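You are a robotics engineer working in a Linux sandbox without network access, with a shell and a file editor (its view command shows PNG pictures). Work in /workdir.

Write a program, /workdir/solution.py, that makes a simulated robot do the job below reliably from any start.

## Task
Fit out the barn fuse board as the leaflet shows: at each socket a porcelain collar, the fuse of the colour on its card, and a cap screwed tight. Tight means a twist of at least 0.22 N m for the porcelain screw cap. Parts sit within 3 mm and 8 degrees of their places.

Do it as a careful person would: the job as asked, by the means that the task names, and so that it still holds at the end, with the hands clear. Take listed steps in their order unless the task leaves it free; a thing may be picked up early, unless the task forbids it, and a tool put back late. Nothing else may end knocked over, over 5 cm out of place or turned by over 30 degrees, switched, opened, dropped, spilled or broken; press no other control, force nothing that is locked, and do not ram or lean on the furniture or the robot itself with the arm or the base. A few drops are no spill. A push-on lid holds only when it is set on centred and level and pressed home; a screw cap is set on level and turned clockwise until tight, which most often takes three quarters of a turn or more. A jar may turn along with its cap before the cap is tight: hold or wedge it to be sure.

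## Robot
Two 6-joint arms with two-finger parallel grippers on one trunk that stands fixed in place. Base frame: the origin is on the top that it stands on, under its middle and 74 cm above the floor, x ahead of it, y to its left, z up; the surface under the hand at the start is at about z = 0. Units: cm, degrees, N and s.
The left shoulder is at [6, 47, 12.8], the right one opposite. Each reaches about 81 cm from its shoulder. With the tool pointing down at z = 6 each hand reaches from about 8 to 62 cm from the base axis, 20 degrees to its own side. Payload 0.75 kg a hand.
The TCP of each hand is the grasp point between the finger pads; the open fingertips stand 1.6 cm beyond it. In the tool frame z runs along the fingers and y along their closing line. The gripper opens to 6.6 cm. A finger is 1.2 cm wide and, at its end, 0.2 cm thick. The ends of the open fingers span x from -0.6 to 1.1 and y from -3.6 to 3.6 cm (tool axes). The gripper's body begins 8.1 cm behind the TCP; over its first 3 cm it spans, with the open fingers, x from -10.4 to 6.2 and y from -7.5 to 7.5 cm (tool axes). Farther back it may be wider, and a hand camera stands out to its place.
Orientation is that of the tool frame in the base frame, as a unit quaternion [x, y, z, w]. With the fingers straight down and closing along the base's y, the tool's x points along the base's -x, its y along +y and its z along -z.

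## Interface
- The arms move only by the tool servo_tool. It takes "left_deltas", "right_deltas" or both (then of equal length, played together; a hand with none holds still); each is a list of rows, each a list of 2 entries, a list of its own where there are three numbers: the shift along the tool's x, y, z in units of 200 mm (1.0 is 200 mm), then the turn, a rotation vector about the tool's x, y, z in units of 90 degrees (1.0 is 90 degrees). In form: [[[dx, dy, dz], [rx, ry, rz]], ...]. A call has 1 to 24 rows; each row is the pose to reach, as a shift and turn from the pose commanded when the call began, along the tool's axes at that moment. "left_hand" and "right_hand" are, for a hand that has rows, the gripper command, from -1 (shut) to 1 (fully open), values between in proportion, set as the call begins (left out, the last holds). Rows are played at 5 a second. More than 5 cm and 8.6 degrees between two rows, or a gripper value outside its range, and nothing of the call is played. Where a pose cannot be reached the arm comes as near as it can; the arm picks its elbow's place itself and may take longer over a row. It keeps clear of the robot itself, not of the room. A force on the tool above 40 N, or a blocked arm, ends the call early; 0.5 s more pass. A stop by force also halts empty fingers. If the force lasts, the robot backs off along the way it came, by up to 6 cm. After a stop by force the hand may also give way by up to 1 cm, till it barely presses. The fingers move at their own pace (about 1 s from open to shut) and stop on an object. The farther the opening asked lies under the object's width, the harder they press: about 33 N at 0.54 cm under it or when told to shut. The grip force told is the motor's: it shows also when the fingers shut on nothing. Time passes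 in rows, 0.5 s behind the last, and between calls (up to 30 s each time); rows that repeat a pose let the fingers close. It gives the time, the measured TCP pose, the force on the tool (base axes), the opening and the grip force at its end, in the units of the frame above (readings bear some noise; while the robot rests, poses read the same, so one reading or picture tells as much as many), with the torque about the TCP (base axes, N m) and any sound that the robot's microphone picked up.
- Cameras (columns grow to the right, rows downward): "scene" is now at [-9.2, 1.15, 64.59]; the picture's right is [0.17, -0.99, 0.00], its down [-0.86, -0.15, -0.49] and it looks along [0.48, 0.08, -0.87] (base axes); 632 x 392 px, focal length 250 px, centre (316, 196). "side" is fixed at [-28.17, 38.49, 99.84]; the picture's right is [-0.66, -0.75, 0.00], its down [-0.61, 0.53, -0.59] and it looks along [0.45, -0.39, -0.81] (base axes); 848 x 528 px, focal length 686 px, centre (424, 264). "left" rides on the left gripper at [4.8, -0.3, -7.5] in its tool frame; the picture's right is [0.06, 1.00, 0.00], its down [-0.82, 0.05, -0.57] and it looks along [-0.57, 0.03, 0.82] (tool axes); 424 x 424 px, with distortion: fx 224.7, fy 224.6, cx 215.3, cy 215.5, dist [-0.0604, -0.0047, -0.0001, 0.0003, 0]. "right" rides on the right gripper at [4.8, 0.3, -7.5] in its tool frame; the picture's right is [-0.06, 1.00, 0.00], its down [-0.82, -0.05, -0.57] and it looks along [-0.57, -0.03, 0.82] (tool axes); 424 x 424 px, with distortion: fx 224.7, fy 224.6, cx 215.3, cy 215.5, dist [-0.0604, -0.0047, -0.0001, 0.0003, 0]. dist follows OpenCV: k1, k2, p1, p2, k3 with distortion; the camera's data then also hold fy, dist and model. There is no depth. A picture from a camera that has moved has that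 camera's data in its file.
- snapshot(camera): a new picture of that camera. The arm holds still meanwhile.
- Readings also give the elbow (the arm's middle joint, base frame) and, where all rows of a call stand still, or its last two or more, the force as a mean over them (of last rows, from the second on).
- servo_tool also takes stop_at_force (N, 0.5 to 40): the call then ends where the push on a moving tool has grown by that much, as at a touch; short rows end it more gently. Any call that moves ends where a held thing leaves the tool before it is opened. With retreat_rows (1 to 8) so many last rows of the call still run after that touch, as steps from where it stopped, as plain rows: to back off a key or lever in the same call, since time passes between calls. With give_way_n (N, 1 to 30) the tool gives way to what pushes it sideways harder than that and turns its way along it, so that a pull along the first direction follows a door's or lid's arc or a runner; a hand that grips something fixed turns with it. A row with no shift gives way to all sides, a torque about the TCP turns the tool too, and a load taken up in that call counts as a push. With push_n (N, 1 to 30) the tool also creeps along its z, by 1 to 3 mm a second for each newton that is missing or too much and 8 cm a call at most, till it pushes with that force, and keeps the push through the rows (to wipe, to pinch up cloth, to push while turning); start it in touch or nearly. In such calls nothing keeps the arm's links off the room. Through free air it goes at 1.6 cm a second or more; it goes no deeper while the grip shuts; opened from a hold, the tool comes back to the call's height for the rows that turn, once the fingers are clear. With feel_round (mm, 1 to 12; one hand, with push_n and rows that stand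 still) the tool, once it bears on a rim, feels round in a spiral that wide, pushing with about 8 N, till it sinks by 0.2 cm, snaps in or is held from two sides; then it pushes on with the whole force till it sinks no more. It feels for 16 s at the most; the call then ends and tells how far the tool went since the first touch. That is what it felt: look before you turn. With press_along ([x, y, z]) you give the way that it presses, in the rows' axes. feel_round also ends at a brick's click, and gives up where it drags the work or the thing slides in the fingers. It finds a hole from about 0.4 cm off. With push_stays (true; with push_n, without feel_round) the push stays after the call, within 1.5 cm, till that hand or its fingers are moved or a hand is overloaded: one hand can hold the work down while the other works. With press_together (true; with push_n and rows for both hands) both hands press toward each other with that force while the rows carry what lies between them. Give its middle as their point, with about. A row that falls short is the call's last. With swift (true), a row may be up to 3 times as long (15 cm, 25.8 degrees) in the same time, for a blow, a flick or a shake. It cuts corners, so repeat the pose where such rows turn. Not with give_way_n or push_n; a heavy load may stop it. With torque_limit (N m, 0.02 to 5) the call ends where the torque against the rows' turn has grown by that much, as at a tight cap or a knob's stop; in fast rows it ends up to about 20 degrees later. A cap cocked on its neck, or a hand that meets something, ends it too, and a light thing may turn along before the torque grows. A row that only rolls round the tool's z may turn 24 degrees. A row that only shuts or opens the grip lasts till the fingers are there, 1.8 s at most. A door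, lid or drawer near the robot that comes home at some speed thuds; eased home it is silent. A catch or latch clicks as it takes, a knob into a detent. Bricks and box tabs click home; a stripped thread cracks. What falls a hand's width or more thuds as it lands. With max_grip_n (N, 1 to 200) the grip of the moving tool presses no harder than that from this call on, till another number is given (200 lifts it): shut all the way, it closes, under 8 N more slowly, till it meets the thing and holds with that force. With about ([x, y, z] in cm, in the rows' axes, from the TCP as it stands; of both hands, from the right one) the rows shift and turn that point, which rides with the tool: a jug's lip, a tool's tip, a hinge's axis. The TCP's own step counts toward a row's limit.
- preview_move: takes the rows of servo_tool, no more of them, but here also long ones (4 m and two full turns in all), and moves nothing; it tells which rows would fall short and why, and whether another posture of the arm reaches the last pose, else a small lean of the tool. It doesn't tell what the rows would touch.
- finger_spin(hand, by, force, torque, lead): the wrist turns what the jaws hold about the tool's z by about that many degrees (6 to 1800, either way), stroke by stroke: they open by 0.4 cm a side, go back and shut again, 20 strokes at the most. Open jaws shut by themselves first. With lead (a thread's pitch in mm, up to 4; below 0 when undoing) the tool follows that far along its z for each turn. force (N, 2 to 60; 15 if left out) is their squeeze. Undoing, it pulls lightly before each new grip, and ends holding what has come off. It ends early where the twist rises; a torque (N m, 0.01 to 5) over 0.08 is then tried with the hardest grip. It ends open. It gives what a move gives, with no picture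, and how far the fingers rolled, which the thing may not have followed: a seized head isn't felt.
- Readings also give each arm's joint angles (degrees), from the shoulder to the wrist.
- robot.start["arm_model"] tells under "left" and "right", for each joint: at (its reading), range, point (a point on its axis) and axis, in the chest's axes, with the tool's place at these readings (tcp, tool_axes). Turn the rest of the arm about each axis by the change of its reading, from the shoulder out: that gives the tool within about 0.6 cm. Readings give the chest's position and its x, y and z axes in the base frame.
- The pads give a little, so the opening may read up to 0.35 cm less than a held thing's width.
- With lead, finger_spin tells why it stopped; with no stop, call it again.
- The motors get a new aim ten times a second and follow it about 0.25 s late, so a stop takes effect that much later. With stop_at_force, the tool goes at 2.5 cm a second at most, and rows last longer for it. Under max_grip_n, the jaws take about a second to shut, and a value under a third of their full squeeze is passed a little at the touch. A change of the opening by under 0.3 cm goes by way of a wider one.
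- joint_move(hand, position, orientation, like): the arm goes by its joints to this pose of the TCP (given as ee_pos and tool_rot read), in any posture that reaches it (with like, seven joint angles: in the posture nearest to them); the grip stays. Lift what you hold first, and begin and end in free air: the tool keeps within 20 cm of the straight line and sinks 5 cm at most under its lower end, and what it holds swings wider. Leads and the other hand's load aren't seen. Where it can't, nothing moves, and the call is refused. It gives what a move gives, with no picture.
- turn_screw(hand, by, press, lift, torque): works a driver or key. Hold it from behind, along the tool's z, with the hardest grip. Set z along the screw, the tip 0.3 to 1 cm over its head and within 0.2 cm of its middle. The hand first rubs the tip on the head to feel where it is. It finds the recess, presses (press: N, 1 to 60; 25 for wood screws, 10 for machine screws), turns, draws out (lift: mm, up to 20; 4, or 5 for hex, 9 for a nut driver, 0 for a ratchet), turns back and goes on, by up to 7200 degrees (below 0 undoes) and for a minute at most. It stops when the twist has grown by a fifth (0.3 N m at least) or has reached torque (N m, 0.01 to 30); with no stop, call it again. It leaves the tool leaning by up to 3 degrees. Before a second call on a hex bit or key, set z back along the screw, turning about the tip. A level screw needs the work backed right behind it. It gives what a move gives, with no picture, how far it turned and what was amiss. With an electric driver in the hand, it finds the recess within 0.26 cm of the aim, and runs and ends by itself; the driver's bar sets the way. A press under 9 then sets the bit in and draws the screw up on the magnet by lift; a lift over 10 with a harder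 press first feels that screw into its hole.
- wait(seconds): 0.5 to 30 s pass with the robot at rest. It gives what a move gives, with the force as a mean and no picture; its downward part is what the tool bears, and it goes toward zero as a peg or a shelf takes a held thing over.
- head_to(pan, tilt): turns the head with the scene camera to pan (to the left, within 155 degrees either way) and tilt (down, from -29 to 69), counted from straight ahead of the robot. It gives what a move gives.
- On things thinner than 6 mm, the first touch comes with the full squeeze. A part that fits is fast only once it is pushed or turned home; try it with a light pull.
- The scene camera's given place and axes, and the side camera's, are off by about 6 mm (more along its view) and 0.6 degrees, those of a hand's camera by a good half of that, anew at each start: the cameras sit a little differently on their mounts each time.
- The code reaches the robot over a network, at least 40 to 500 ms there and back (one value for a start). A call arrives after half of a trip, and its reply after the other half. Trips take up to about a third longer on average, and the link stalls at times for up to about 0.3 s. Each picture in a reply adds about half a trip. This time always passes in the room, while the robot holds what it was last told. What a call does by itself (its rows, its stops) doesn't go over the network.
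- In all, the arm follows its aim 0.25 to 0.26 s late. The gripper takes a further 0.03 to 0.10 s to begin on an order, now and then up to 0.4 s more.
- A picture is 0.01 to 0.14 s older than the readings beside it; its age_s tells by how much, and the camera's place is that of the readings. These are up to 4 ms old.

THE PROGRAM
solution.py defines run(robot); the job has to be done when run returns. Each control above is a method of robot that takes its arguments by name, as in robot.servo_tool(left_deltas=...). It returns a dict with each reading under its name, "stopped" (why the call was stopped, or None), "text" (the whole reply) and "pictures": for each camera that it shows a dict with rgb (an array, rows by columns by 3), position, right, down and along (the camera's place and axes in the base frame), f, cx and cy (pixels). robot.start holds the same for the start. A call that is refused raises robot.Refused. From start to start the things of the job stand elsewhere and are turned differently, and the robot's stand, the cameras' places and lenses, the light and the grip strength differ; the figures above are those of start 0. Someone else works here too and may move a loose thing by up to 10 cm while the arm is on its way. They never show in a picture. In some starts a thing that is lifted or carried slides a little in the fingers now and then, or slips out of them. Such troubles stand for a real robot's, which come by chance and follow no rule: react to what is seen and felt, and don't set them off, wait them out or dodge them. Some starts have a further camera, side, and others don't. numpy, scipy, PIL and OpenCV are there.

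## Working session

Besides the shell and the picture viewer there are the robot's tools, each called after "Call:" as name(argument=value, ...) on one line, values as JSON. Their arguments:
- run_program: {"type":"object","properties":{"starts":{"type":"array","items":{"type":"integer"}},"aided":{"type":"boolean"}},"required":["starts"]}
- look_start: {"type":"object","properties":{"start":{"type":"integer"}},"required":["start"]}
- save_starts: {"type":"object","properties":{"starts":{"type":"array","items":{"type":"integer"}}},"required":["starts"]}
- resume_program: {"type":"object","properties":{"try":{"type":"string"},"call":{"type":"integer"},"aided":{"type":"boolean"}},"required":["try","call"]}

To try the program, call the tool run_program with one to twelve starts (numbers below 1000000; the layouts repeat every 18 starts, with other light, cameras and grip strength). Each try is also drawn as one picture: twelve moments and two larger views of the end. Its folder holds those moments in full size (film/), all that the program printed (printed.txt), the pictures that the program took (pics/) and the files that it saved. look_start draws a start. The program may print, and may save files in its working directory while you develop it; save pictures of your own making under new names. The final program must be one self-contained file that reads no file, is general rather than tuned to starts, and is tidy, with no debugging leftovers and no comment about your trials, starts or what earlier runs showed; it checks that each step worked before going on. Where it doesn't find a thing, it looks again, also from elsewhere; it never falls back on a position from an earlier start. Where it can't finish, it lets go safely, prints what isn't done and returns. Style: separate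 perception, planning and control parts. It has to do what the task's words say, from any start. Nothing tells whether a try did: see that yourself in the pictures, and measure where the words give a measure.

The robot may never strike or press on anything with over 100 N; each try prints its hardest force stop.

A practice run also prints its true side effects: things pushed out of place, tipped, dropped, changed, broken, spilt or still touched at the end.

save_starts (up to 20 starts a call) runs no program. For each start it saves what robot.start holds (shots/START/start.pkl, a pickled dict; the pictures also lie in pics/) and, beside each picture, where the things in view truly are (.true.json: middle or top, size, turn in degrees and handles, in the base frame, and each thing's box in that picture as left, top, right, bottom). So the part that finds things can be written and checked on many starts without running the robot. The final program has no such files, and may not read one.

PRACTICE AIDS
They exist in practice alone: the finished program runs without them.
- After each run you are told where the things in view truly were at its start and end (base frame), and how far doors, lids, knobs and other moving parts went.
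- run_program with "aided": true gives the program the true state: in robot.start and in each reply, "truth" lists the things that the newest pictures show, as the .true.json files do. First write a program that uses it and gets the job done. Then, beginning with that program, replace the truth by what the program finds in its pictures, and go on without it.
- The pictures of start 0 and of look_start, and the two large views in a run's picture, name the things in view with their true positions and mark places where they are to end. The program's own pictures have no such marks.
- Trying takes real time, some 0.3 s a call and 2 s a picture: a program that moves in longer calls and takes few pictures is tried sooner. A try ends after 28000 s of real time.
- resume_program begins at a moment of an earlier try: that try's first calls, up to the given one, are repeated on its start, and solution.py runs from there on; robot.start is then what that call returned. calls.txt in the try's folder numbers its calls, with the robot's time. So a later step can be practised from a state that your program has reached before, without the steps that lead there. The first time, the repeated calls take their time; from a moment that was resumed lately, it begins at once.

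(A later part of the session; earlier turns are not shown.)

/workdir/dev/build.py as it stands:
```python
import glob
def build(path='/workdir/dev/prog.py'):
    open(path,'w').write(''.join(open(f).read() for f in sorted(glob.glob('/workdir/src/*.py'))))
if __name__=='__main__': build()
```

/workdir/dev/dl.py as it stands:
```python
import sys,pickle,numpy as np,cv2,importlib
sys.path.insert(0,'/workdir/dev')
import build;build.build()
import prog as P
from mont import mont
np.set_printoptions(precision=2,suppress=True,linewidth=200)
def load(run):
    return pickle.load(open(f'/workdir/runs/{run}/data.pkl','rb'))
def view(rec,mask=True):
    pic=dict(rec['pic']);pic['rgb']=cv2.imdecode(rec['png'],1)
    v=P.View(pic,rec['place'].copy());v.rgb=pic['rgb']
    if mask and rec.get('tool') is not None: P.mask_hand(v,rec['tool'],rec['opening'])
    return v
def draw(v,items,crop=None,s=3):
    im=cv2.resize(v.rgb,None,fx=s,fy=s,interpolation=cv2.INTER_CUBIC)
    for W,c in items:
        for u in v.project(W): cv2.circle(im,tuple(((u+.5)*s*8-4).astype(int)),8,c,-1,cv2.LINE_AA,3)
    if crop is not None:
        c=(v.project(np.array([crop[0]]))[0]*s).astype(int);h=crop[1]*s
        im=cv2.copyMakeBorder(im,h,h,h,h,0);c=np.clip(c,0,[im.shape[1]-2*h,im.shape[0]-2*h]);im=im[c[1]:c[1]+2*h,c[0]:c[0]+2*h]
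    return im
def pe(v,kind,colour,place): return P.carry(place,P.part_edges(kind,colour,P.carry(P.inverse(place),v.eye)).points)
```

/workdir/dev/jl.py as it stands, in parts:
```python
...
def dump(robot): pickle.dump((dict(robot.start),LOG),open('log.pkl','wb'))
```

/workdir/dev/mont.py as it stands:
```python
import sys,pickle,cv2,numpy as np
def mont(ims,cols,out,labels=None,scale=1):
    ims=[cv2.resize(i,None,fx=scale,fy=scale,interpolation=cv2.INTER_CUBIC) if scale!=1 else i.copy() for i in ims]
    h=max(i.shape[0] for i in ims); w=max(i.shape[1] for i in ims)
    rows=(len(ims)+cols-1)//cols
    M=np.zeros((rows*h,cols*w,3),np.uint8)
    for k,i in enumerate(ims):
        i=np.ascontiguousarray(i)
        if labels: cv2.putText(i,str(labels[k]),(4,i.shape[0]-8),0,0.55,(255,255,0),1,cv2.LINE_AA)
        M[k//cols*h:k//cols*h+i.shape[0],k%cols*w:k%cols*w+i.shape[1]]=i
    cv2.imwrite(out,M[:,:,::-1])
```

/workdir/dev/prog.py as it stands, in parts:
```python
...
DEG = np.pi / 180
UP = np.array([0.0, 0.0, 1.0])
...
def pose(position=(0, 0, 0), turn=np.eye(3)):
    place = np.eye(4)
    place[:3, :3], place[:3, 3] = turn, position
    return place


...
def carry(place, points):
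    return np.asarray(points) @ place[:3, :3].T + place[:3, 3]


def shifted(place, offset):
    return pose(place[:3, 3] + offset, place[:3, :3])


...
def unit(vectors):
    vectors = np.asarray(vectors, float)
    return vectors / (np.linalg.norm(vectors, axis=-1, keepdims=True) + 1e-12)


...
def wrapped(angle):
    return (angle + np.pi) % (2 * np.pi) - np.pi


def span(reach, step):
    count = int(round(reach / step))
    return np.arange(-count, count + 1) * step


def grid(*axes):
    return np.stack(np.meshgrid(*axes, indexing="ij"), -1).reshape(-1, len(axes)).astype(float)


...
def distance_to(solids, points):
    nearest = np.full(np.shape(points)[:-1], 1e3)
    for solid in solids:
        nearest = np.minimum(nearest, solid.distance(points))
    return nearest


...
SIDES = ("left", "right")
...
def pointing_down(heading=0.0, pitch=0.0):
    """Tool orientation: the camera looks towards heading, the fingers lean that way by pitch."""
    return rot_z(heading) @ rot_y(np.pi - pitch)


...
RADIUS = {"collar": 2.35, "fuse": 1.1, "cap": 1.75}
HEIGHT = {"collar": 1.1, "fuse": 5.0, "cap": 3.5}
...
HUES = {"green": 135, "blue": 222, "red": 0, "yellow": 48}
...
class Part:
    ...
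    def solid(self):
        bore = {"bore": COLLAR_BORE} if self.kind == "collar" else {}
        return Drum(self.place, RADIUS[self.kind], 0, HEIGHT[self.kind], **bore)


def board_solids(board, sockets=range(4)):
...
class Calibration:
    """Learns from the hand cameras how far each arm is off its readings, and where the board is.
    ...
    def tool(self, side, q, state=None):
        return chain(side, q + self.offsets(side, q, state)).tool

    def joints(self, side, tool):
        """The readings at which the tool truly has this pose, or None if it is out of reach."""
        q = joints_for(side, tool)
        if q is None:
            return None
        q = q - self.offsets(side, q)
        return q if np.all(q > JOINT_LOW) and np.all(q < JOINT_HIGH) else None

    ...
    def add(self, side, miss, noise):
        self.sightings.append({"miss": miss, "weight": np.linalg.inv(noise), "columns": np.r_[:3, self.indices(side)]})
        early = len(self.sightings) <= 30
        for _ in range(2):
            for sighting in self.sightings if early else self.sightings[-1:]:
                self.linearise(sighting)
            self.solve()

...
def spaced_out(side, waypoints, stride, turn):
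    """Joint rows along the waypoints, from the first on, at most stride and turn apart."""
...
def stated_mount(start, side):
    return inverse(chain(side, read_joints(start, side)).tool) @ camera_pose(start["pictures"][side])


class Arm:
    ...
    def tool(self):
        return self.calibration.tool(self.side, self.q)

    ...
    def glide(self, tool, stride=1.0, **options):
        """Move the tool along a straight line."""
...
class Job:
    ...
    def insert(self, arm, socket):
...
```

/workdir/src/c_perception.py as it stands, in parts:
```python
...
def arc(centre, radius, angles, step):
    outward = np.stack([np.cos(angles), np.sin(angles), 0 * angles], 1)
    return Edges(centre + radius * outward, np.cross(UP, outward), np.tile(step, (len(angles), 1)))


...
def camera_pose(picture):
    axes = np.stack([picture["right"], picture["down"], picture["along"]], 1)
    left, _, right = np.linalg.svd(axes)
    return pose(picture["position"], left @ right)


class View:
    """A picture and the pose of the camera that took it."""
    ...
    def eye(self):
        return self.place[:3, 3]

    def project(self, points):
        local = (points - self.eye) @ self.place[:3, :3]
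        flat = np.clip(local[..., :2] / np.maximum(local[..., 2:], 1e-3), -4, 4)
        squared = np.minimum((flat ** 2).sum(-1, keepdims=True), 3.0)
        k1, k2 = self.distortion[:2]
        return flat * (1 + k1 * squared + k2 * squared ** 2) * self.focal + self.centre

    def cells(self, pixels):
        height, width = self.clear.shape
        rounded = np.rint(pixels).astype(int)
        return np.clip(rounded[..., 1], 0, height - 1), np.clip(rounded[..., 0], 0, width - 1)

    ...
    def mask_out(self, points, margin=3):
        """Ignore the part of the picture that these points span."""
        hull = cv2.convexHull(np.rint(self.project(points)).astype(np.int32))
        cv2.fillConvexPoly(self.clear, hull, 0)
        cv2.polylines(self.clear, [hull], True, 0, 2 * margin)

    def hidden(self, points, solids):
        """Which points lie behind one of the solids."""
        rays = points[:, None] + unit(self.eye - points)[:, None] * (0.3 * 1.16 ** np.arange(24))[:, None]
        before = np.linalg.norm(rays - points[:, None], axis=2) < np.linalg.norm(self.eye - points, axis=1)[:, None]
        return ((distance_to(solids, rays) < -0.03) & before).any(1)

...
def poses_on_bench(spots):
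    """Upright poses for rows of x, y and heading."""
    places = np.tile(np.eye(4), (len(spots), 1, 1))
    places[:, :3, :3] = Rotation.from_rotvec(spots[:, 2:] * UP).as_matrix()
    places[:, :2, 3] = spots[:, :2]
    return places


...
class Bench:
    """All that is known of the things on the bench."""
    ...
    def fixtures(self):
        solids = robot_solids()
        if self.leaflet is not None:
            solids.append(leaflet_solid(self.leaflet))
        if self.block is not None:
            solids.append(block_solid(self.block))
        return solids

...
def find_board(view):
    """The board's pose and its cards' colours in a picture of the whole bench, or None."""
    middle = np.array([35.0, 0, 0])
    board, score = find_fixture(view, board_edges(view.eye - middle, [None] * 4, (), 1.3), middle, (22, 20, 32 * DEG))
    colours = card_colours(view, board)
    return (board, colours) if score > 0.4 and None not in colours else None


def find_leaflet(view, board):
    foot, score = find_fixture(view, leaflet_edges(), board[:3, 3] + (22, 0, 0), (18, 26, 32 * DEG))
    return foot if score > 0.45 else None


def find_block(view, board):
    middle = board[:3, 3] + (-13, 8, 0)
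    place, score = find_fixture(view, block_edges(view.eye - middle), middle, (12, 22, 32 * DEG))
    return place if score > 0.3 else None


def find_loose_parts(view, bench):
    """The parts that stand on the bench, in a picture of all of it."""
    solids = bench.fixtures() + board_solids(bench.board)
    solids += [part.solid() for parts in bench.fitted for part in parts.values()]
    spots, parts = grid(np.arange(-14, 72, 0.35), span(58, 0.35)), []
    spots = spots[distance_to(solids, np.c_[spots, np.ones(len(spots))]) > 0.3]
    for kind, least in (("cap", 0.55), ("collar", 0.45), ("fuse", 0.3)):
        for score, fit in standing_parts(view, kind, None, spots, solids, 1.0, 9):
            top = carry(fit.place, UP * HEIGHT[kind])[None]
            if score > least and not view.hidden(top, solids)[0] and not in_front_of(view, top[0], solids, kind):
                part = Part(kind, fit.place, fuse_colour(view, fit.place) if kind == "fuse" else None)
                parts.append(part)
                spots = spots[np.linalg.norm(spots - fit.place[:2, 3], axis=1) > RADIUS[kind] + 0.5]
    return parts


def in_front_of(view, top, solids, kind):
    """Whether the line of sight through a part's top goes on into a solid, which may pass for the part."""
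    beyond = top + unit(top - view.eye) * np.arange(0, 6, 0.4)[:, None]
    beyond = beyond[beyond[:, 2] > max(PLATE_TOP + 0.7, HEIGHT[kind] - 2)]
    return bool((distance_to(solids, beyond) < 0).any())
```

View /workdir/v/a.png

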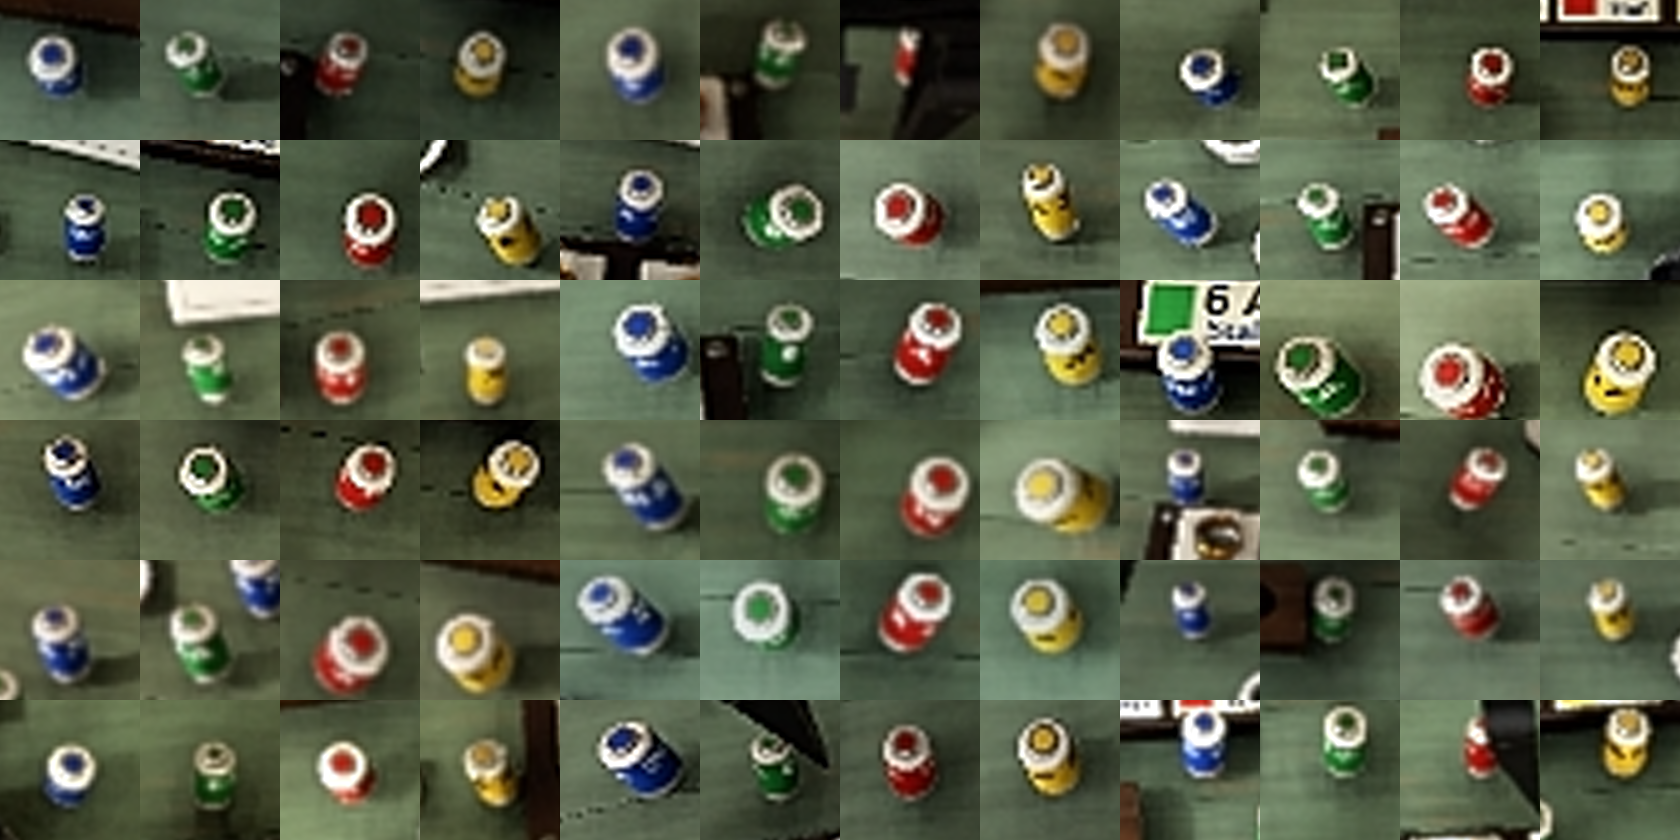

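```bash
cd /workdir && python - <<'E'
import re
s=open('src/c_perception.py').read()
i=s.index('def find_loose_parts');
s=s[:i]+'''def small_features(view, channel):
    """What stands out of a picture's channel in patches no wider than a fuse."""
    size = int(3.5 * view.focal[0] / (view.eye[2] - 4)) | 1
    smooth = cv2.GaussianBlur(channel, (0, 0), size / 25)
    return cv2.morphologyEx(smooth, cv2.MORPH_TOPHAT, np.ones((size, size), np.uint8)) * view.clear


def find_fuses(view, colour, places):
    """Scores of a fuse of this colour at each pose, from its white top and its coloured band and dot."""
    hue, saturation, value = cv2.split(cv2.cvtColor(view.image / 255, cv2.COLOR_RGB2HSV))
    likeness = np.clip(2 - np.abs(wrapped((hue - HUES[colour]) * DEG)) / (18 * DEG), 0, 1)
    tint = np.minimum(small_features(view, likeness * saturation * np.minimum(value / 0.2, 1)) / 0.45, 1)
    white = np.minimum(small_features(view, np.log(view.image.min(2) + 40)) / 0.6, 1)
    around = arc(0, 1, np.arange(12) * np.pi / 6, UP).points
    band = np.concatenate([around * RADIUS["fuse"] + UP * z for z in (1.7, 2.6, 3.5)])
    dot = UP[None] * HEIGHT["fuse"]
    scores = np.zeros(len(places))
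    likely = tint[view.cells(view.project(places[:, :3, 3] + places[:, :3, 2] * 3))]
    likely = np.maximum(likely, tint[view.cells(view.project(places[:, :3, 3] + places[:, :3, 2] * 5))]) > 0.2
    turns, feet = places[likely, :3, :3].transpose(0, 2, 1), places[likely, None, :3, 3]

    def share(channel, points, normals):
        points = points @ turns + feet
        weights = np.maximum((unit(view.eye - points) * (normals @ turns)).sum(-1), 0)
        return (weights * channel[view.cells(view.project(points))]).sum(1), weights.sum(1) + 1e-6

    coloured = np.add(share(tint, band, np.tile(around, (3, 1))), share(tint, dot, 1.5 * UP[None]))
    top = share(white, around * 0.85 + UP * 4.7, unit(around + 2 * UP))
    scores[likely] = coloured[0] / coloured[1] * top[0] / top[1]
    return scores


def find_loose_parts(view, bench):
    """The parts that stand on the bench, in a picture of all of it."""
    solids = bench.fixtures() + board_solids(bench.board)
    solids += [part.solid() for parts in bench.fitted for part in parts.values()]
    spots, parts = grid(np.arange(-14, 72, 0.35), span(58, 0.35)), []
    spots = spots[distance_to(solids, np.c_[spots, np.ones(len(spots))]) > 0.3]
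    for colour in HUES:
        places = poses_on_bench(np.c_[spots, np.zeros(len(spots))])
        scores = find_fuses(view, colour, places)
        for _ in range(3):
            best = places[scores.argmax()]
            parts.append((colour, scores.max(), best[:2, 3], view.hidden(carry(best, [UP * 4.5]), solids)[0], in_front_of(view, carry(best, UP*5), solids, 'fuse')))
            scores[np.linalg.norm(spots - best[:2, 3], axis=1) < 4] = 0
    return parts


'''+s[s.index('def in_front_of'):]
open('src/c_perception.py','w').write(s)
E
cat > dev/scenes.py <<'E'
from dl import *
import json,glob,os
def scenes():
    if os.path.exists('/workdir/dev/scenes.pkl'): S=pickle.load(open('/workdir/dev/scenes.pkl','rb'))
    else:
        S=[]
        for s in range(18):
            st=pickle.load(open(f'/workdir/shots/{s}/start.pkl','rb'))
            T=json.load(open(glob.glob(f'/workdir/shots/{s}/pics/*scene.true.json')[0]));T=T if isinstance(T,list) else T['things']
            pics=[st['pictures']['scene']]
            if s in (4,6,13,16): pics+=pickle.load(open(f'/workdir/runs/007_start{s}/scene.pkl','rb'))[1][:2]
            for p in pics:
                v=P.View(p,P.camera_pose(p));f=P.find_board(v)
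                if f: S.append((s,p,T,(f[0],f[1],P.find_leaflet(v,f[0]),P.find_block(v,f[0]))))
                else: print('no board',s)
        pickle.dump(S,open('/workdir/dev/scenes.pkl','wb'))
    for s,p,T,b in S:
        v=P.View(p,P.camera_pose(p));v.rgb=p['rgb'];yield s,v,T,P.Bench(*b)
E
cd dev && time python - <<'E'
from scenes import *
for s,v,T,b in scenes():
    out=[]
    for c,sc,xy,h,fr in P.find_loose_parts(v,b):
        t=[t for t in T if t['name'].startswith(c)];d=np.linalg.norm(xy-t[0]['centre'][:2]) if t else 99
        if sc>0.1 or d<3: out.append(f"{c[0]}{sc:.2f}{'*' if d<2.2 else ' @%d,%d'%tuple(xy)}{'H' if h else ''}{'F' if fr else ''}")
    print(s,' '.join(out))
E
```

```text
0 g0.53* g0.24 @16,16 g0.20 @34,15 b0.76* r0.90* r0.45 @65,15H r0.23 @67,-19H y0.99* y0.56 @64,11H y0.41 @64,-6H
1 g0.41* g0.14 @32,12 b0.72* b0.14 @32,4 r0.50* r0.29 @32,-2 r0.24 @67,5 y0.80* y0.44 @51,9 y0.38 @29,21
2 g0.42* b0.74* r0.90* r0.17 @18,20 r0.13 @26,1 y0.95* y0.40 @24,-16 y0.35 @34,-28
3 g0.87* g0.12 @25,16 b0.81* r0.90* r0.19 @17,17 r0.18 @17,10 y0.85* y0.38 @14,-9 y0.28 @45,-18
4 g0.77* b0.90* r0.76* r0.58 @70,18H r0.55 @67,-19H y0.79* y0.56 @9,6 y0.53 @9,2
4 g0.70* b0.82* r0.75* r0.52 @69,18H r0.30 @60,-17H y0.81* y0.61 @68,15H y0.41 @59,-19H
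4 g0.75* b0.88* r0.75* r0.55 @70,18H r0.33 @61,-17H y0.83* y0.52 @68,14H y0.42 @11,-13
5 g0.63* g0.23 @21,12 b0.77* b0.17 @21,4 b0.11 @-4,3 r0.78* r0.39 @71,13H r0.26 @69,-4H y0.80* y0.64 @71,11H y0.39 @21,-38
6 g0.43* g0.13 @30,8 b0.48* b0.15 @30,1 r0.98* r0.45 @71,58 r0.24 @23,14 y0.89* y0.46 @23,2 y0.43 @28,3
6 g0.41 @52,8 g0.13 @30,7 b0.56* b0.13 @30,1 r0.91* r0.28 @32,58 r0.23 @30,-4 y0.88 @48,-10 y0.60 @27,1 y0.48 @22,14
6 g0.40 @52,7 g0.14 @30,7 b0.49* b0.14 @30,0 r0.85* r0.29 @30,-5 r0.27 @30,2 y0.88 @48,-10 y0.54 @22,2 y0.47 @22,7
7 g0.54* g0.24 @31,15 g0.15 @27,29 b0.69* b0.14 @31,8 r0.86* r0.26 @23,20 r0.23 @23,16 y0.89* y0.38 @23,16 y0.37 @23,22
8 g0.63* b0.87* r0.74* r0.13 @12,4 r0.13 @71,-33H y0.92* y0.66 @18,4 y0.42 @70,-34H
9 g0.69* g0.10 @17,12 b0.71* b0.14 @17,4 r0.96* r0.66 @65,1H r0.46 @66,-15H y0.96* y0.57 @65,-1H y0.52 @66,-18H
10 g0.55* b0.65* r0.89* r0.16 @21,2 r0.15 @13,23 y0.81* y0.39 @20,-16 y0.36 @6,-26
11 g0.18* g0.13 @32,12 b0.56* b0.14 @32,5 r0.93* r0.25 @32,-2 r0.22 @24,12 y0.71* y0.38 @30,4 y0.36 @40,-33
12 g0.22* b0.51* b0.10 @-5,1 r0.91* r0.54 @70,22H r0.27 @68,3H y0.92* y0.63 @69,17H y0.48 @30,-32
13 g0.50* g0.38 @46,10 g0.35 @37,9 b0.74* b0.14 @22,9 r0.93* r0.16 @22,2 y0.71* y0.20 @14,21 y0.18 @14,16
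13 g0.50* g0.36 @46,9 g0.25 @45,14 b0.76* r0.89* y0.71* y0.15 @14,21 y0.14 @14,8
13 g0.51* g0.33 @46,10 g0.24 @22,16 b0.74* r0.90* r0.10 @14,9 y0.70* y0.20 @14,21 y0.15 @14,9
14 g0.24* g0.19 @28,7 b0.67* b0.13 @28,0 b0.02* r0.77* r0.17 @28,-5 r0.11 @19,15 y0.83* y0.24 @41,-26 y0.21 @30,11
15 g0.13* b0.79* r0.87* r0.50 @60,58 r0.41 @66,20 y0.71* y0.69 @65,20 y0.50 @60,57
16 g0.53* g0.15 @32,11 b0.60* b0.14 @32,5 r0.84* r0.27 @24,18 r0.24 @24,11 y0.79* y0.38 @34,-22 y0.34 @24,-22
16 g0.59* g0.15 @31,11 b0.64* b0.13 @31,4 r0.82* r0.25 @23,16 r0.22 @23,5 y0.91* y0.32 @34,-22 y0.31 @18,-29
16 g0.59* g0.17 @31,12 b0.74* b0.13 @31,4 r0.84* r0.29 @23,6 r0.25 @31,-1 y0.89* y0.30 @34,-22 y0.28 @18,-29
17 g0.33* g0.18 @33,11 b0.90* b0.15 @33,4 r0.82* r0.27 @71,8 r0.21 @25,14 y1.00* y0.56 @70,5 y0.55 @70,-45
real	1m49.623s
user	1m48.281s
sys	0m3.650s
```

```bash
cd /workdir && python - <<'E'
s=open('src/c_perception.py').read()
s=s.replace("tint = np.minimum(small_features(view, likeness * saturation * np.minimum(value / 0.2, 1)) / 0.45, 1)","tint = np.minimum(small_features(view, likeness * saturation ** 2 * np.minimum(value / 0.15, 1)) / TINT[colour], 1)")
s=s.replace("def small_features","TINT={'green':0.25,'blue':0.4,'red':0.5,'yellow':0.5}\ndef small_features")
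s=s.replace("""    for colour in HUES:
        places""","""    for y in CARD_Y:
        view.mask_out(carry(bench.board, grid((-1.3, 1.3), (-1, 1), [0]) + (CARD_X, y + PATCH_Y, PLATE_TOP)), 1)
    spots=spots[spots[:,0]<62]
    for colour in HUES:
        places""")
open('src/c_perception.py','w').write(s)
E
cd dev && time python - <<'E'
from scenes import *
for s,v,T,b in scenes():
    out=[]
    for c,sc,xy,h,fr in P.find_loose_parts(v,b):
        t=[t for t in T if t['name'].startswith(c)];d=np.linalg.norm(xy-t[0]['centre'][:2]) if t else 99
        if sc>0.15 or d<3: out.append(f"{c[0]}{sc:.2f}{'*' if d<3 else ' @%d,%d'%tuple(xy)}{'H' if h else ''}{'F' if fr else ''}")
    print(s,' '.join(out))
E
```

```text
0 g0.51* b0.62* r0.71* y0.80* y0.15 @61,-58
1 g0.42* b0.49* r0.43* r0.16 @32,-12 y0.62* y0.19 @51,10 y0.18 @32,-5
2 g0.43* b0.64* r0.79* y0.81* y0.27 @24,-16 y0.20 @7,-3
3 g0.86* b0.73* r0.82* r0.16 @17,16 y0.67* y0.18 @17,15 y0.17 @14,-9
4 g0.75* b0.79* r0.73* r0.31 @10,2 r0.27 @10,11 y0.64* y0.41 @9,2 y0.40 @9,6
4 g0.68* b0.72* r0.73* y0.65* y0.18 @59,-19H y0.16 @19,-18
4 g0.74* b0.79* r0.69* y0.68* y0.18 @59,-19H y0.16 @11,-13
5 g0.61* b0.60* r0.67* y0.55* y0.19 @13,14 y0.17 @13,18
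6 g0.40* b0.30* r0.78* r0.22 @32,58 r0.19 @23,8 y0.71* y0.35 @23,2 y0.31 @23,8
6 g0.40* b0.36* r0.69* r0.24 @31,58 r0.15 @52,57 y0.71* y0.36 @22,14 y0.28 @31,57
6 g0.38* b0.31* r0.57* r0.20 @30,-17 r0.19 @30,-2 y0.72* y0.40 @22,2 y0.34 @22,8
7 g0.56* b0.63* r0.71* r0.20 @23,20 r0.18 @23,8 y0.74* y0.32 @23,16 y0.30 @23,22
8 g0.71* b0.55* r0.72* y0.74* y0.19 @9,-26 y0.18 @58,49
9 g0.77* b0.64* r0.87* y0.90* y0.27 @16,-19 y0.24 @31,28
10 g0.53* b0.47* r0.67* y0.64* y0.18 @13,23 y0.17 @13,17
11 g0.16* b0.34* r0.69* r0.19 @24,4 r0.15 @24,15 y0.54* y0.26 @24,6 y0.26 @24,12
12 g0.23* b0.39* r0.73* y0.81* y0.20 @30,-32 y0.16 @32,22
13 g0.53* b0.61* r0.76* y0.55*
13 g0.51* b0.61* r0.71* y0.50*
13 g0.53* b0.58* r0.70* y0.49*
14 g0.21* b0.47* b0.02* r0.63* y0.58*
15 g0.18* b0.48* r0.73* r0.37 @60,58 y0.56* y0.40 @60,57 y0.17 @55,-40H
16 g0.56* b0.56* r0.78* r0.23 @24,18 r0.21 @24,11 y0.69*
16 g0.64* b0.60* r0.75* r0.22 @23,16 r0.20 @-10,-3 y0.71* y0.15 @34,-22
16 g0.62* b0.69* r0.74* r0.22 @23,16 r0.21 @23,6 y0.76* y0.17 @23,12 y0.16 @23,18
17 g0.29* b0.64* r0.65* r0.15 @25,14 y0.85* y0.39 @25,18 y0.31 @25,11
real	0m11.297s
user	0m16.495s
sys	0m0.314s
```

```bash
cd /workdir && cat > solution.py <<'E'
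import sys,os,pickle; sys.path.insert(0,'/workdir/dev')
import prog as P, numpy as np
from prog import *
class B(Arm):
    EPS=np.array([.03,.04,.05,.08,.08,.3])*DEG;ramp=1;gain=(.3,.6);tail=1
    def follow(self, waypoints, stride=2.5, learn=True, **options):
        rows = spaced_out(self.side, [self.q] + list(waypoints), stride, 5.5 * DEG)[1:]
        if len(rows) > 2: rows.insert(-1, 0.25 * rows[-2] + 0.75 * rows[-1])
        commands, turned_at, way = [], self.q, np.zeros(6)
        mid,half=self.lead.mean(0),(self.lead[1]-self.lead[0])/2
        for q in rows + rows[-1:]*self.tail:
            moved = np.abs(q - turned_at) > self.EPS
            way = np.where(moved, np.sign(q-turned_at), way)
            turned_at = np.where(moved, q, turned_at)
            commands.append(q + mid+way*half)
        if len(rows)<3:
            commands=[self.sent+(commands[0]-self.sent)*f for f in ((.5,.8) if self.ramp==1 else (.4,.65,.8,.9))]+commands
        self.send(commands)
        short = np.clip(rows[-1] - self.q, -0.5 * DEG, 0.5 * DEG)*(way!=0)
        self.lead += short * np.array([np.where(way>0, *self.gain), np.where(way>0, *self.gain[::-1])])
        middle, half = self.lead.mean(0), (self.lead[1] - self.lead[0]) / 2
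        self.lead = middle + np.outer((-1, 1), np.clip(half, 0.4 * self.FRICTION, 1.6 * self.FRICTION))
class C(B):
    ramp=2;tail=3;gain=(.2,.5)
class Dd(B):
    centre=None
    def fine(self,q):
        if self.centre is None: self.centre=self.lead.mean(0)
        amps=np.linspace(1.7,0.4,10)
        self.send([q+self.centre+a*(-1)**k*self.FRICTION for k,a in enumerate(amps) for _ in (0,1)]+[q+self.centre]*2)
        self.centre=self.centre+0.9*(q-self.q)
def run(robot):
    n=int(os.getcwd().split('start')[-1]);cal=Calibration({s:stated_mount(robot.start,s) for s in SIDES})
    arm=[Arm,B,C,Dd][n%4](robot,'right',cal);rng=np.random.default_rng(0);L=[]
    se=arm.send
    def send(c,**k):
        q0=arm.q.copy();r=se(c,**k);L.append((q0,np.array(c),arm.q.copy()));return r
    arm.send=send;E=[]
    arm.glide(pose((35,-30,24),pointing_down()),2.0)
    for k in range(10):
        T=pose((rng.uniform(15,38),rng.uniform(-22,-3),19),pointing_down(rng.uniform(0,1)))
        arm.glide(shifted(T,UP*1.0),2.0);e=[];arm.centre=None
        for i in range(5):
            if n%4==3 and i>0: arm.fine(cal.joints('right',T))
            else: arm.glide(T,0.6)
            e.append(arm.tool[:3,3]-T[:3,3])
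        arm.glide(shifted(T,-UP*1.0),0.25,learn=False);e.append(arm.tool[:3,3]-T[:3,3]+UP)
        E.append(e)
    E=np.array(E);pickle.dump(L,open('L.pkl','wb'))
    print('xy rms',np.sqrt((E[...,:2]**2).sum(-1).mean(0)).round(3),'z',np.sqrt((E[...,2]**2).mean(0)).round(3))
E
python dev/build.py
```

```text
(no output)
```

Call:
run_program(starts=[0,1,2,3], aided=true)

```text
start 0: the program ran to its end; ended at 110 s after 71 calls; force stops 0; side effects: none; picture: runs/011_start0/film.png
truly, at the start (base frame, cm): porcelain collar middle [22.1, 27.5, 0.6], turned 155.0 degrees; green fuse cartridge middle [29.3, 35.2, 2.5], turned -118.0 degrees; porcelain collar middle [29.4, 48.4, 0.6], turned -122.0 degrees; blue fuse cartridge middle [6.2, 15.4, 2.5], turned 2.0 degrees; porcelain collar middle [34.4, 25.3, 0.6], turned -100.0 degrees; red fuse cartridge middle [29.2, -13.0, 2.5], turned 155.0 degrees; porcelain collar middle [47.6, 31.0, 0.6], turned 138.0 degrees; yellow fuse cartridge middle [12.7, -1.3, 2.5], turned -42.0 degrees; porcelain screw cap middle [16.3, -18.1, 1.7], turned -143.0 degrees; porcelain screw cap middle [8.7, -26.5, 1.7], turned -92.0 degrees; porcelain screw cap middle [24.0, -20.0, 1.7], turned 73.0 degrees; porcelain screw cap middle [16.6, -34.0, 1.7], turned 83.0 degrees; fuse block middle [11.5, 18.0, 1.1], turned -90.0 degrees
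truly, at the end (base frame, cm): porcelain collar middle [22.1, 27.5, 0.6], turned 155.0 degrees; green fuse cartridge middle [29.3, 35.2, 2.5], turned -118.0 degrees; porcelain collar middle [29.4, 48.4, 0.6], turned -122.0 degrees; blue fuse cartridge middle [6.2, 15.4, 2.5], turned 2.0 degrees; porcelain collar middle [34.4, 25.3, 0.6], turned -100.0 degrees; red fuse cartridge middle [29.2, -13.0, 2.5], turned 155.0 degrees; porcelain collar middle [47.6, 31.0, 0.6], turned 138.0 degrees; yellow fuse cartridge middle [12.7, -1.3, 2.5], turned -42.0 degrees; porcelain screw cap middle [16.3, -18.1, 1.7], turned -143.0 degrees; porcelain screw cap middle [8.7, -26.5, 1.7], turned -92.0 degrees; porcelain screw cap middle [24.0, -20.0, 1.7], turned 73.0 degrees; porcelain screw cap middle [16.6, -34.0, 1.7], turned 83.0 degrees; fuse board leaflet middle [49.5, -1.6, 13.3], turned -80.0 degrees; fuse block middle [11.5, 18.0, 1.1], turned -90.0 degrees
xy rms [0.087 0.055 0.068 0.092 0.072 0.064] z [0.131 0.102 0.079 0.139 0.07  0.126]

start 1: the program ran to its end; ended at 143 s after 71 calls; force stops 0; side effects: none; picture: runs/011_start1/film.png
truly, at the start (base frame, cm): porcelain collar middle [34.8, 22.5, 0.6], turned 89.0 degrees; green fuse cartridge middle [46.2, -17.7, 2.5], turned 149.0 degrees; porcelain collar middle [45.5, 28.0, 0.6], turned 123.0 degrees; blue fuse cartridge middle [14.9, 13.8, 2.5], turned -47.0 degrees; porcelain collar middle [51.2, 9.8, 0.6], turned 145.0 degrees; red fuse cartridge middle [52.8, -7.1, 2.5], turned -143.0 degrees; porcelain collar middle [59.7, 38.1, 0.6], turned 62.0 degrees; yellow fuse cartridge middle [21.4, -4.4, 2.5], turned 124.0 degrees; porcelain screw cap middle [17.3, -17.2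, 1.7], turned 44.0 degrees; porcelain screw cap middle [24.0, -23.7, 1.7], turned -45.0 degrees; porcelain screw cap middle [35.7, -24.8, 1.7], turned 26.0 degrees; porcelain screw cap middle [30.7, -39.1, 1.7], turned 23.0 degrees; fuse block middle [26.5, 13.0, 1.1], turned -90.0 degrees; fuse board leaflet middle [68.3, 6.0, 13.3], turned -88.0 degrees
truly, at the end (base frame, cm): porcelain collar middle [34.8, 22.5, 0.6], turned 89.0 degrees; green fuse cartridge middle [46.2, -17.7, 2.5], turned 149.0 degrees; porcelain collar middle [45.5, 28.0, 0.6], turned 123.0 degrees; blue fuse cartridge middle [14.9, 13.8, 2.5], turned -47.0 degrees; porcelain collar middle [51.2, 9.8, 0.6], turned 145.0 degrees; red fuse cartridge middle [52.8, -7.1, 2.5], turned -143.0 degrees; porcelain collar middle [59.7, 38.1, 0.6], turned 62.0 degrees; yellow fuse cartridge middle [21.4, -4.4, 2.5], turned 124.0 degrees; porcelain screw cap middle [17.3, -17.2, 1.7], turned 44.0 degrees; porcelain screw cap middle [24.0, -23.7, 1.7], turned -45.0 degrees; porcelain screw cap middle [35.7, -24.8, 1.7], turned 26.0 degrees; porcelain screw cap middle [30.7, -39.1, 1.7], turned 23.0 degrees; fuse block middle [26.5, 13.0, 1.1], turned -90.0 degrees; fuse board leaflet middle [68.3, 6.0, 13.3], turned -88.0 degrees
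xy rms [0.1   0.104 0.065 0.067 0.08  0.083] z [0.162 0.116 0.124 0.061 0.071 0.142]

start 2: the program ran to its end; ended at 191 s after 71 calls; force stops 0; side effects: none; picture: runs/011_start2/film.png
truly, at the start (base frame, cm): porcelain collar middle [37.2, 28.3, 0.6], turned -66.0 degrees; green fuse cartridge middle [27.0, 31.5, 2.5], turned 170.0 degrees; porcelain collar middle [33.9, 43.2, 0.6], turned 72.0 degrees; blue fuse cartridge middle [10.5, 22.2, 2.5], turned -27.0 degrees; porcelain collar middle [47.2, 31.8, 0.6], turned -77.0 degrees; red fuse cartridge middle [16.4, -4.1, 2.5], turned 148.0 degrees; porcelain collar middle [42.2, 42.7, 0.6], turned 58.0 degrees; yellow fuse cartridge middle [23.7, 0.2, 2.5], turned -174.0 degrees; porcelain screw cap middle [8.4, -3.2, 1.7], turned 107.0 degrees; porcelain screw cap middle [27.6, -34.8, 1.7], turned -55.0 degrees; porcelain screw cap middle [26.2, -15.6, 1.7], turned 60.0 degrees; porcelain screw cap middle [35.9, -28.2, 1.7], turned -177.0 degrees; fuse block middle [21.5, 18.0, 1.1], turned -90.0 degrees
truly, at the end (base frame, cm): porcelain collar middle [37.2, 28.3, 0.6], turned -66.0 degrees; green fuse cartridge middle [27.0, 31.5, 2.5], turned 170.0 degrees; porcelain collar middle [33.9, 43.2, 0.6], turned 72.0 degrees; blue fuse cartridge middle [10.5, 22.2, 2.5], turned -27.0 degrees; porcelain collar middle [47.2, 31.8, 0.6], turned -77.0 degrees; red fuse cartridge middle [16.4, -4.1, 2.5], turned 148.0 degrees; porcelain collar middle [42.2, 42.7, 0.6], turned 58.0 degrees; yellow fuse cartridge middle [23.7, 0.2, 2.5], turned -174.0 degrees; porcelain screw cap middle [8.4, -3.2, 1.7], turned 107.0 degrees; porcelain screw cap middle [27.6, -34.8,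 1.7], turned -55.0 degrees; porcelain screw cap middle [26.2, -15.6, 1.7], turned 60.0 degrees; porcelain screw cap middle [35.9, -28.2, 1.7], turned -177.0 degrees; fuse board leaflet middle [63.0, -1.8, 13.3], turned -77.0 degrees; fuse block middle [21.5, 18.0, 1.1], turned -90.0 degrees
xy rms [0.102 0.085 0.078 0.061 0.062 0.118] z [0.186 0.114 0.104 0.057 0.185 0.1  ]

start 3: the program ran to its end; ended at 267 s after 71 calls; force stops 0; side effects: none; picture: runs/011_start3/film.png
truly, at the start (base frame, cm): porcelain collar middle [31.5, 34.6, 0.6], turned 92.0 degrees; green fuse cartridge middle [23.0, 0.8, 2.5], turned 6.0 degrees; porcelain collar middle [25.5, 49.9, 0.6], turned 102.0 degrees; blue fuse cartridge middle [48.3, 13.4, 2.5], turned -148.0 degrees; porcelain collar middle [48.3, 21.9, 0.6], turned -19.0 degrees; red fuse cartridge middle [10.7, 5.2, 2.5], turned 119.0 degrees; porcelain collar middle [43.8, 31.5, 0.6], turned -35.0 degrees; yellow fuse cartridge middle [20.8, 40.2, 2.5], turned 163.0 degrees; porcelain screw cap middle [15.6, -9.3, 1.7], turned -117.0 degrees; porcelain screw cap middle [33.6, -24.0, 1.7], turned -59.0 degrees; porcelain screw cap middle [47.9, -17.9, 1.7], turned 89.0 degrees; porcelain screw cap middle [28.5, -32.6, 1.7], turned -43.0 degrees; fuse block middle [21.5, 18.0, 1.1], turned -90.0 degrees; fuse board leaflet middle [65.0, 3.2, 13.3], turned -97.0 degrees
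truly, at the end (base frame, cm): porcelain collar middle [31.5, 34.6, 0.6], turned 92.0 degrees; green fuse cartridge middle [23.0, 0.8, 2.5], turned 6.0 degrees; porcelain collar middle [25.5, 49.9, 0.6], turned 102.0 degrees; blue fuse cartridge middle [48.3, 13.4, 2.5], turned -148.0 degrees; porcelain collar middle [48.3, 21.9, 0.6], turned -19.0 degrees; red fuse cartridge middle [10.7, 5.2, 2.5], turned 119.0 degrees; porcelain collar middle [43.8, 31.5, 0.6], turned -35.0 degrees; yellow fuse cartridge middle [20.8, 40.2, 2.5], turned 163.0 degrees; porcelain screw cap middle [15.6, -9.3, 1.7], turned -117.0 degrees; porcelain screw cap middle [33.6, -24.0, 1.7], turned -59.0 degrees; porcelain screw cap middle [47.9, -17.9, 1.7], turned 89.0 degrees; porcelain screw cap middle [28.5, -32.6, 1.7], turned -43.0 degrees; fuse board leaflet middle [65.0, 3.2, 13.3], turned -97.0 degrees; fuse block middle [21.5, 18.0, 1.1], turned -90.0 degrees
xy rms [0.062 0.147 0.193 0.174 0.174 0.068] z [0.146 0.171 0.152 0.257 0.247 0.134]
```

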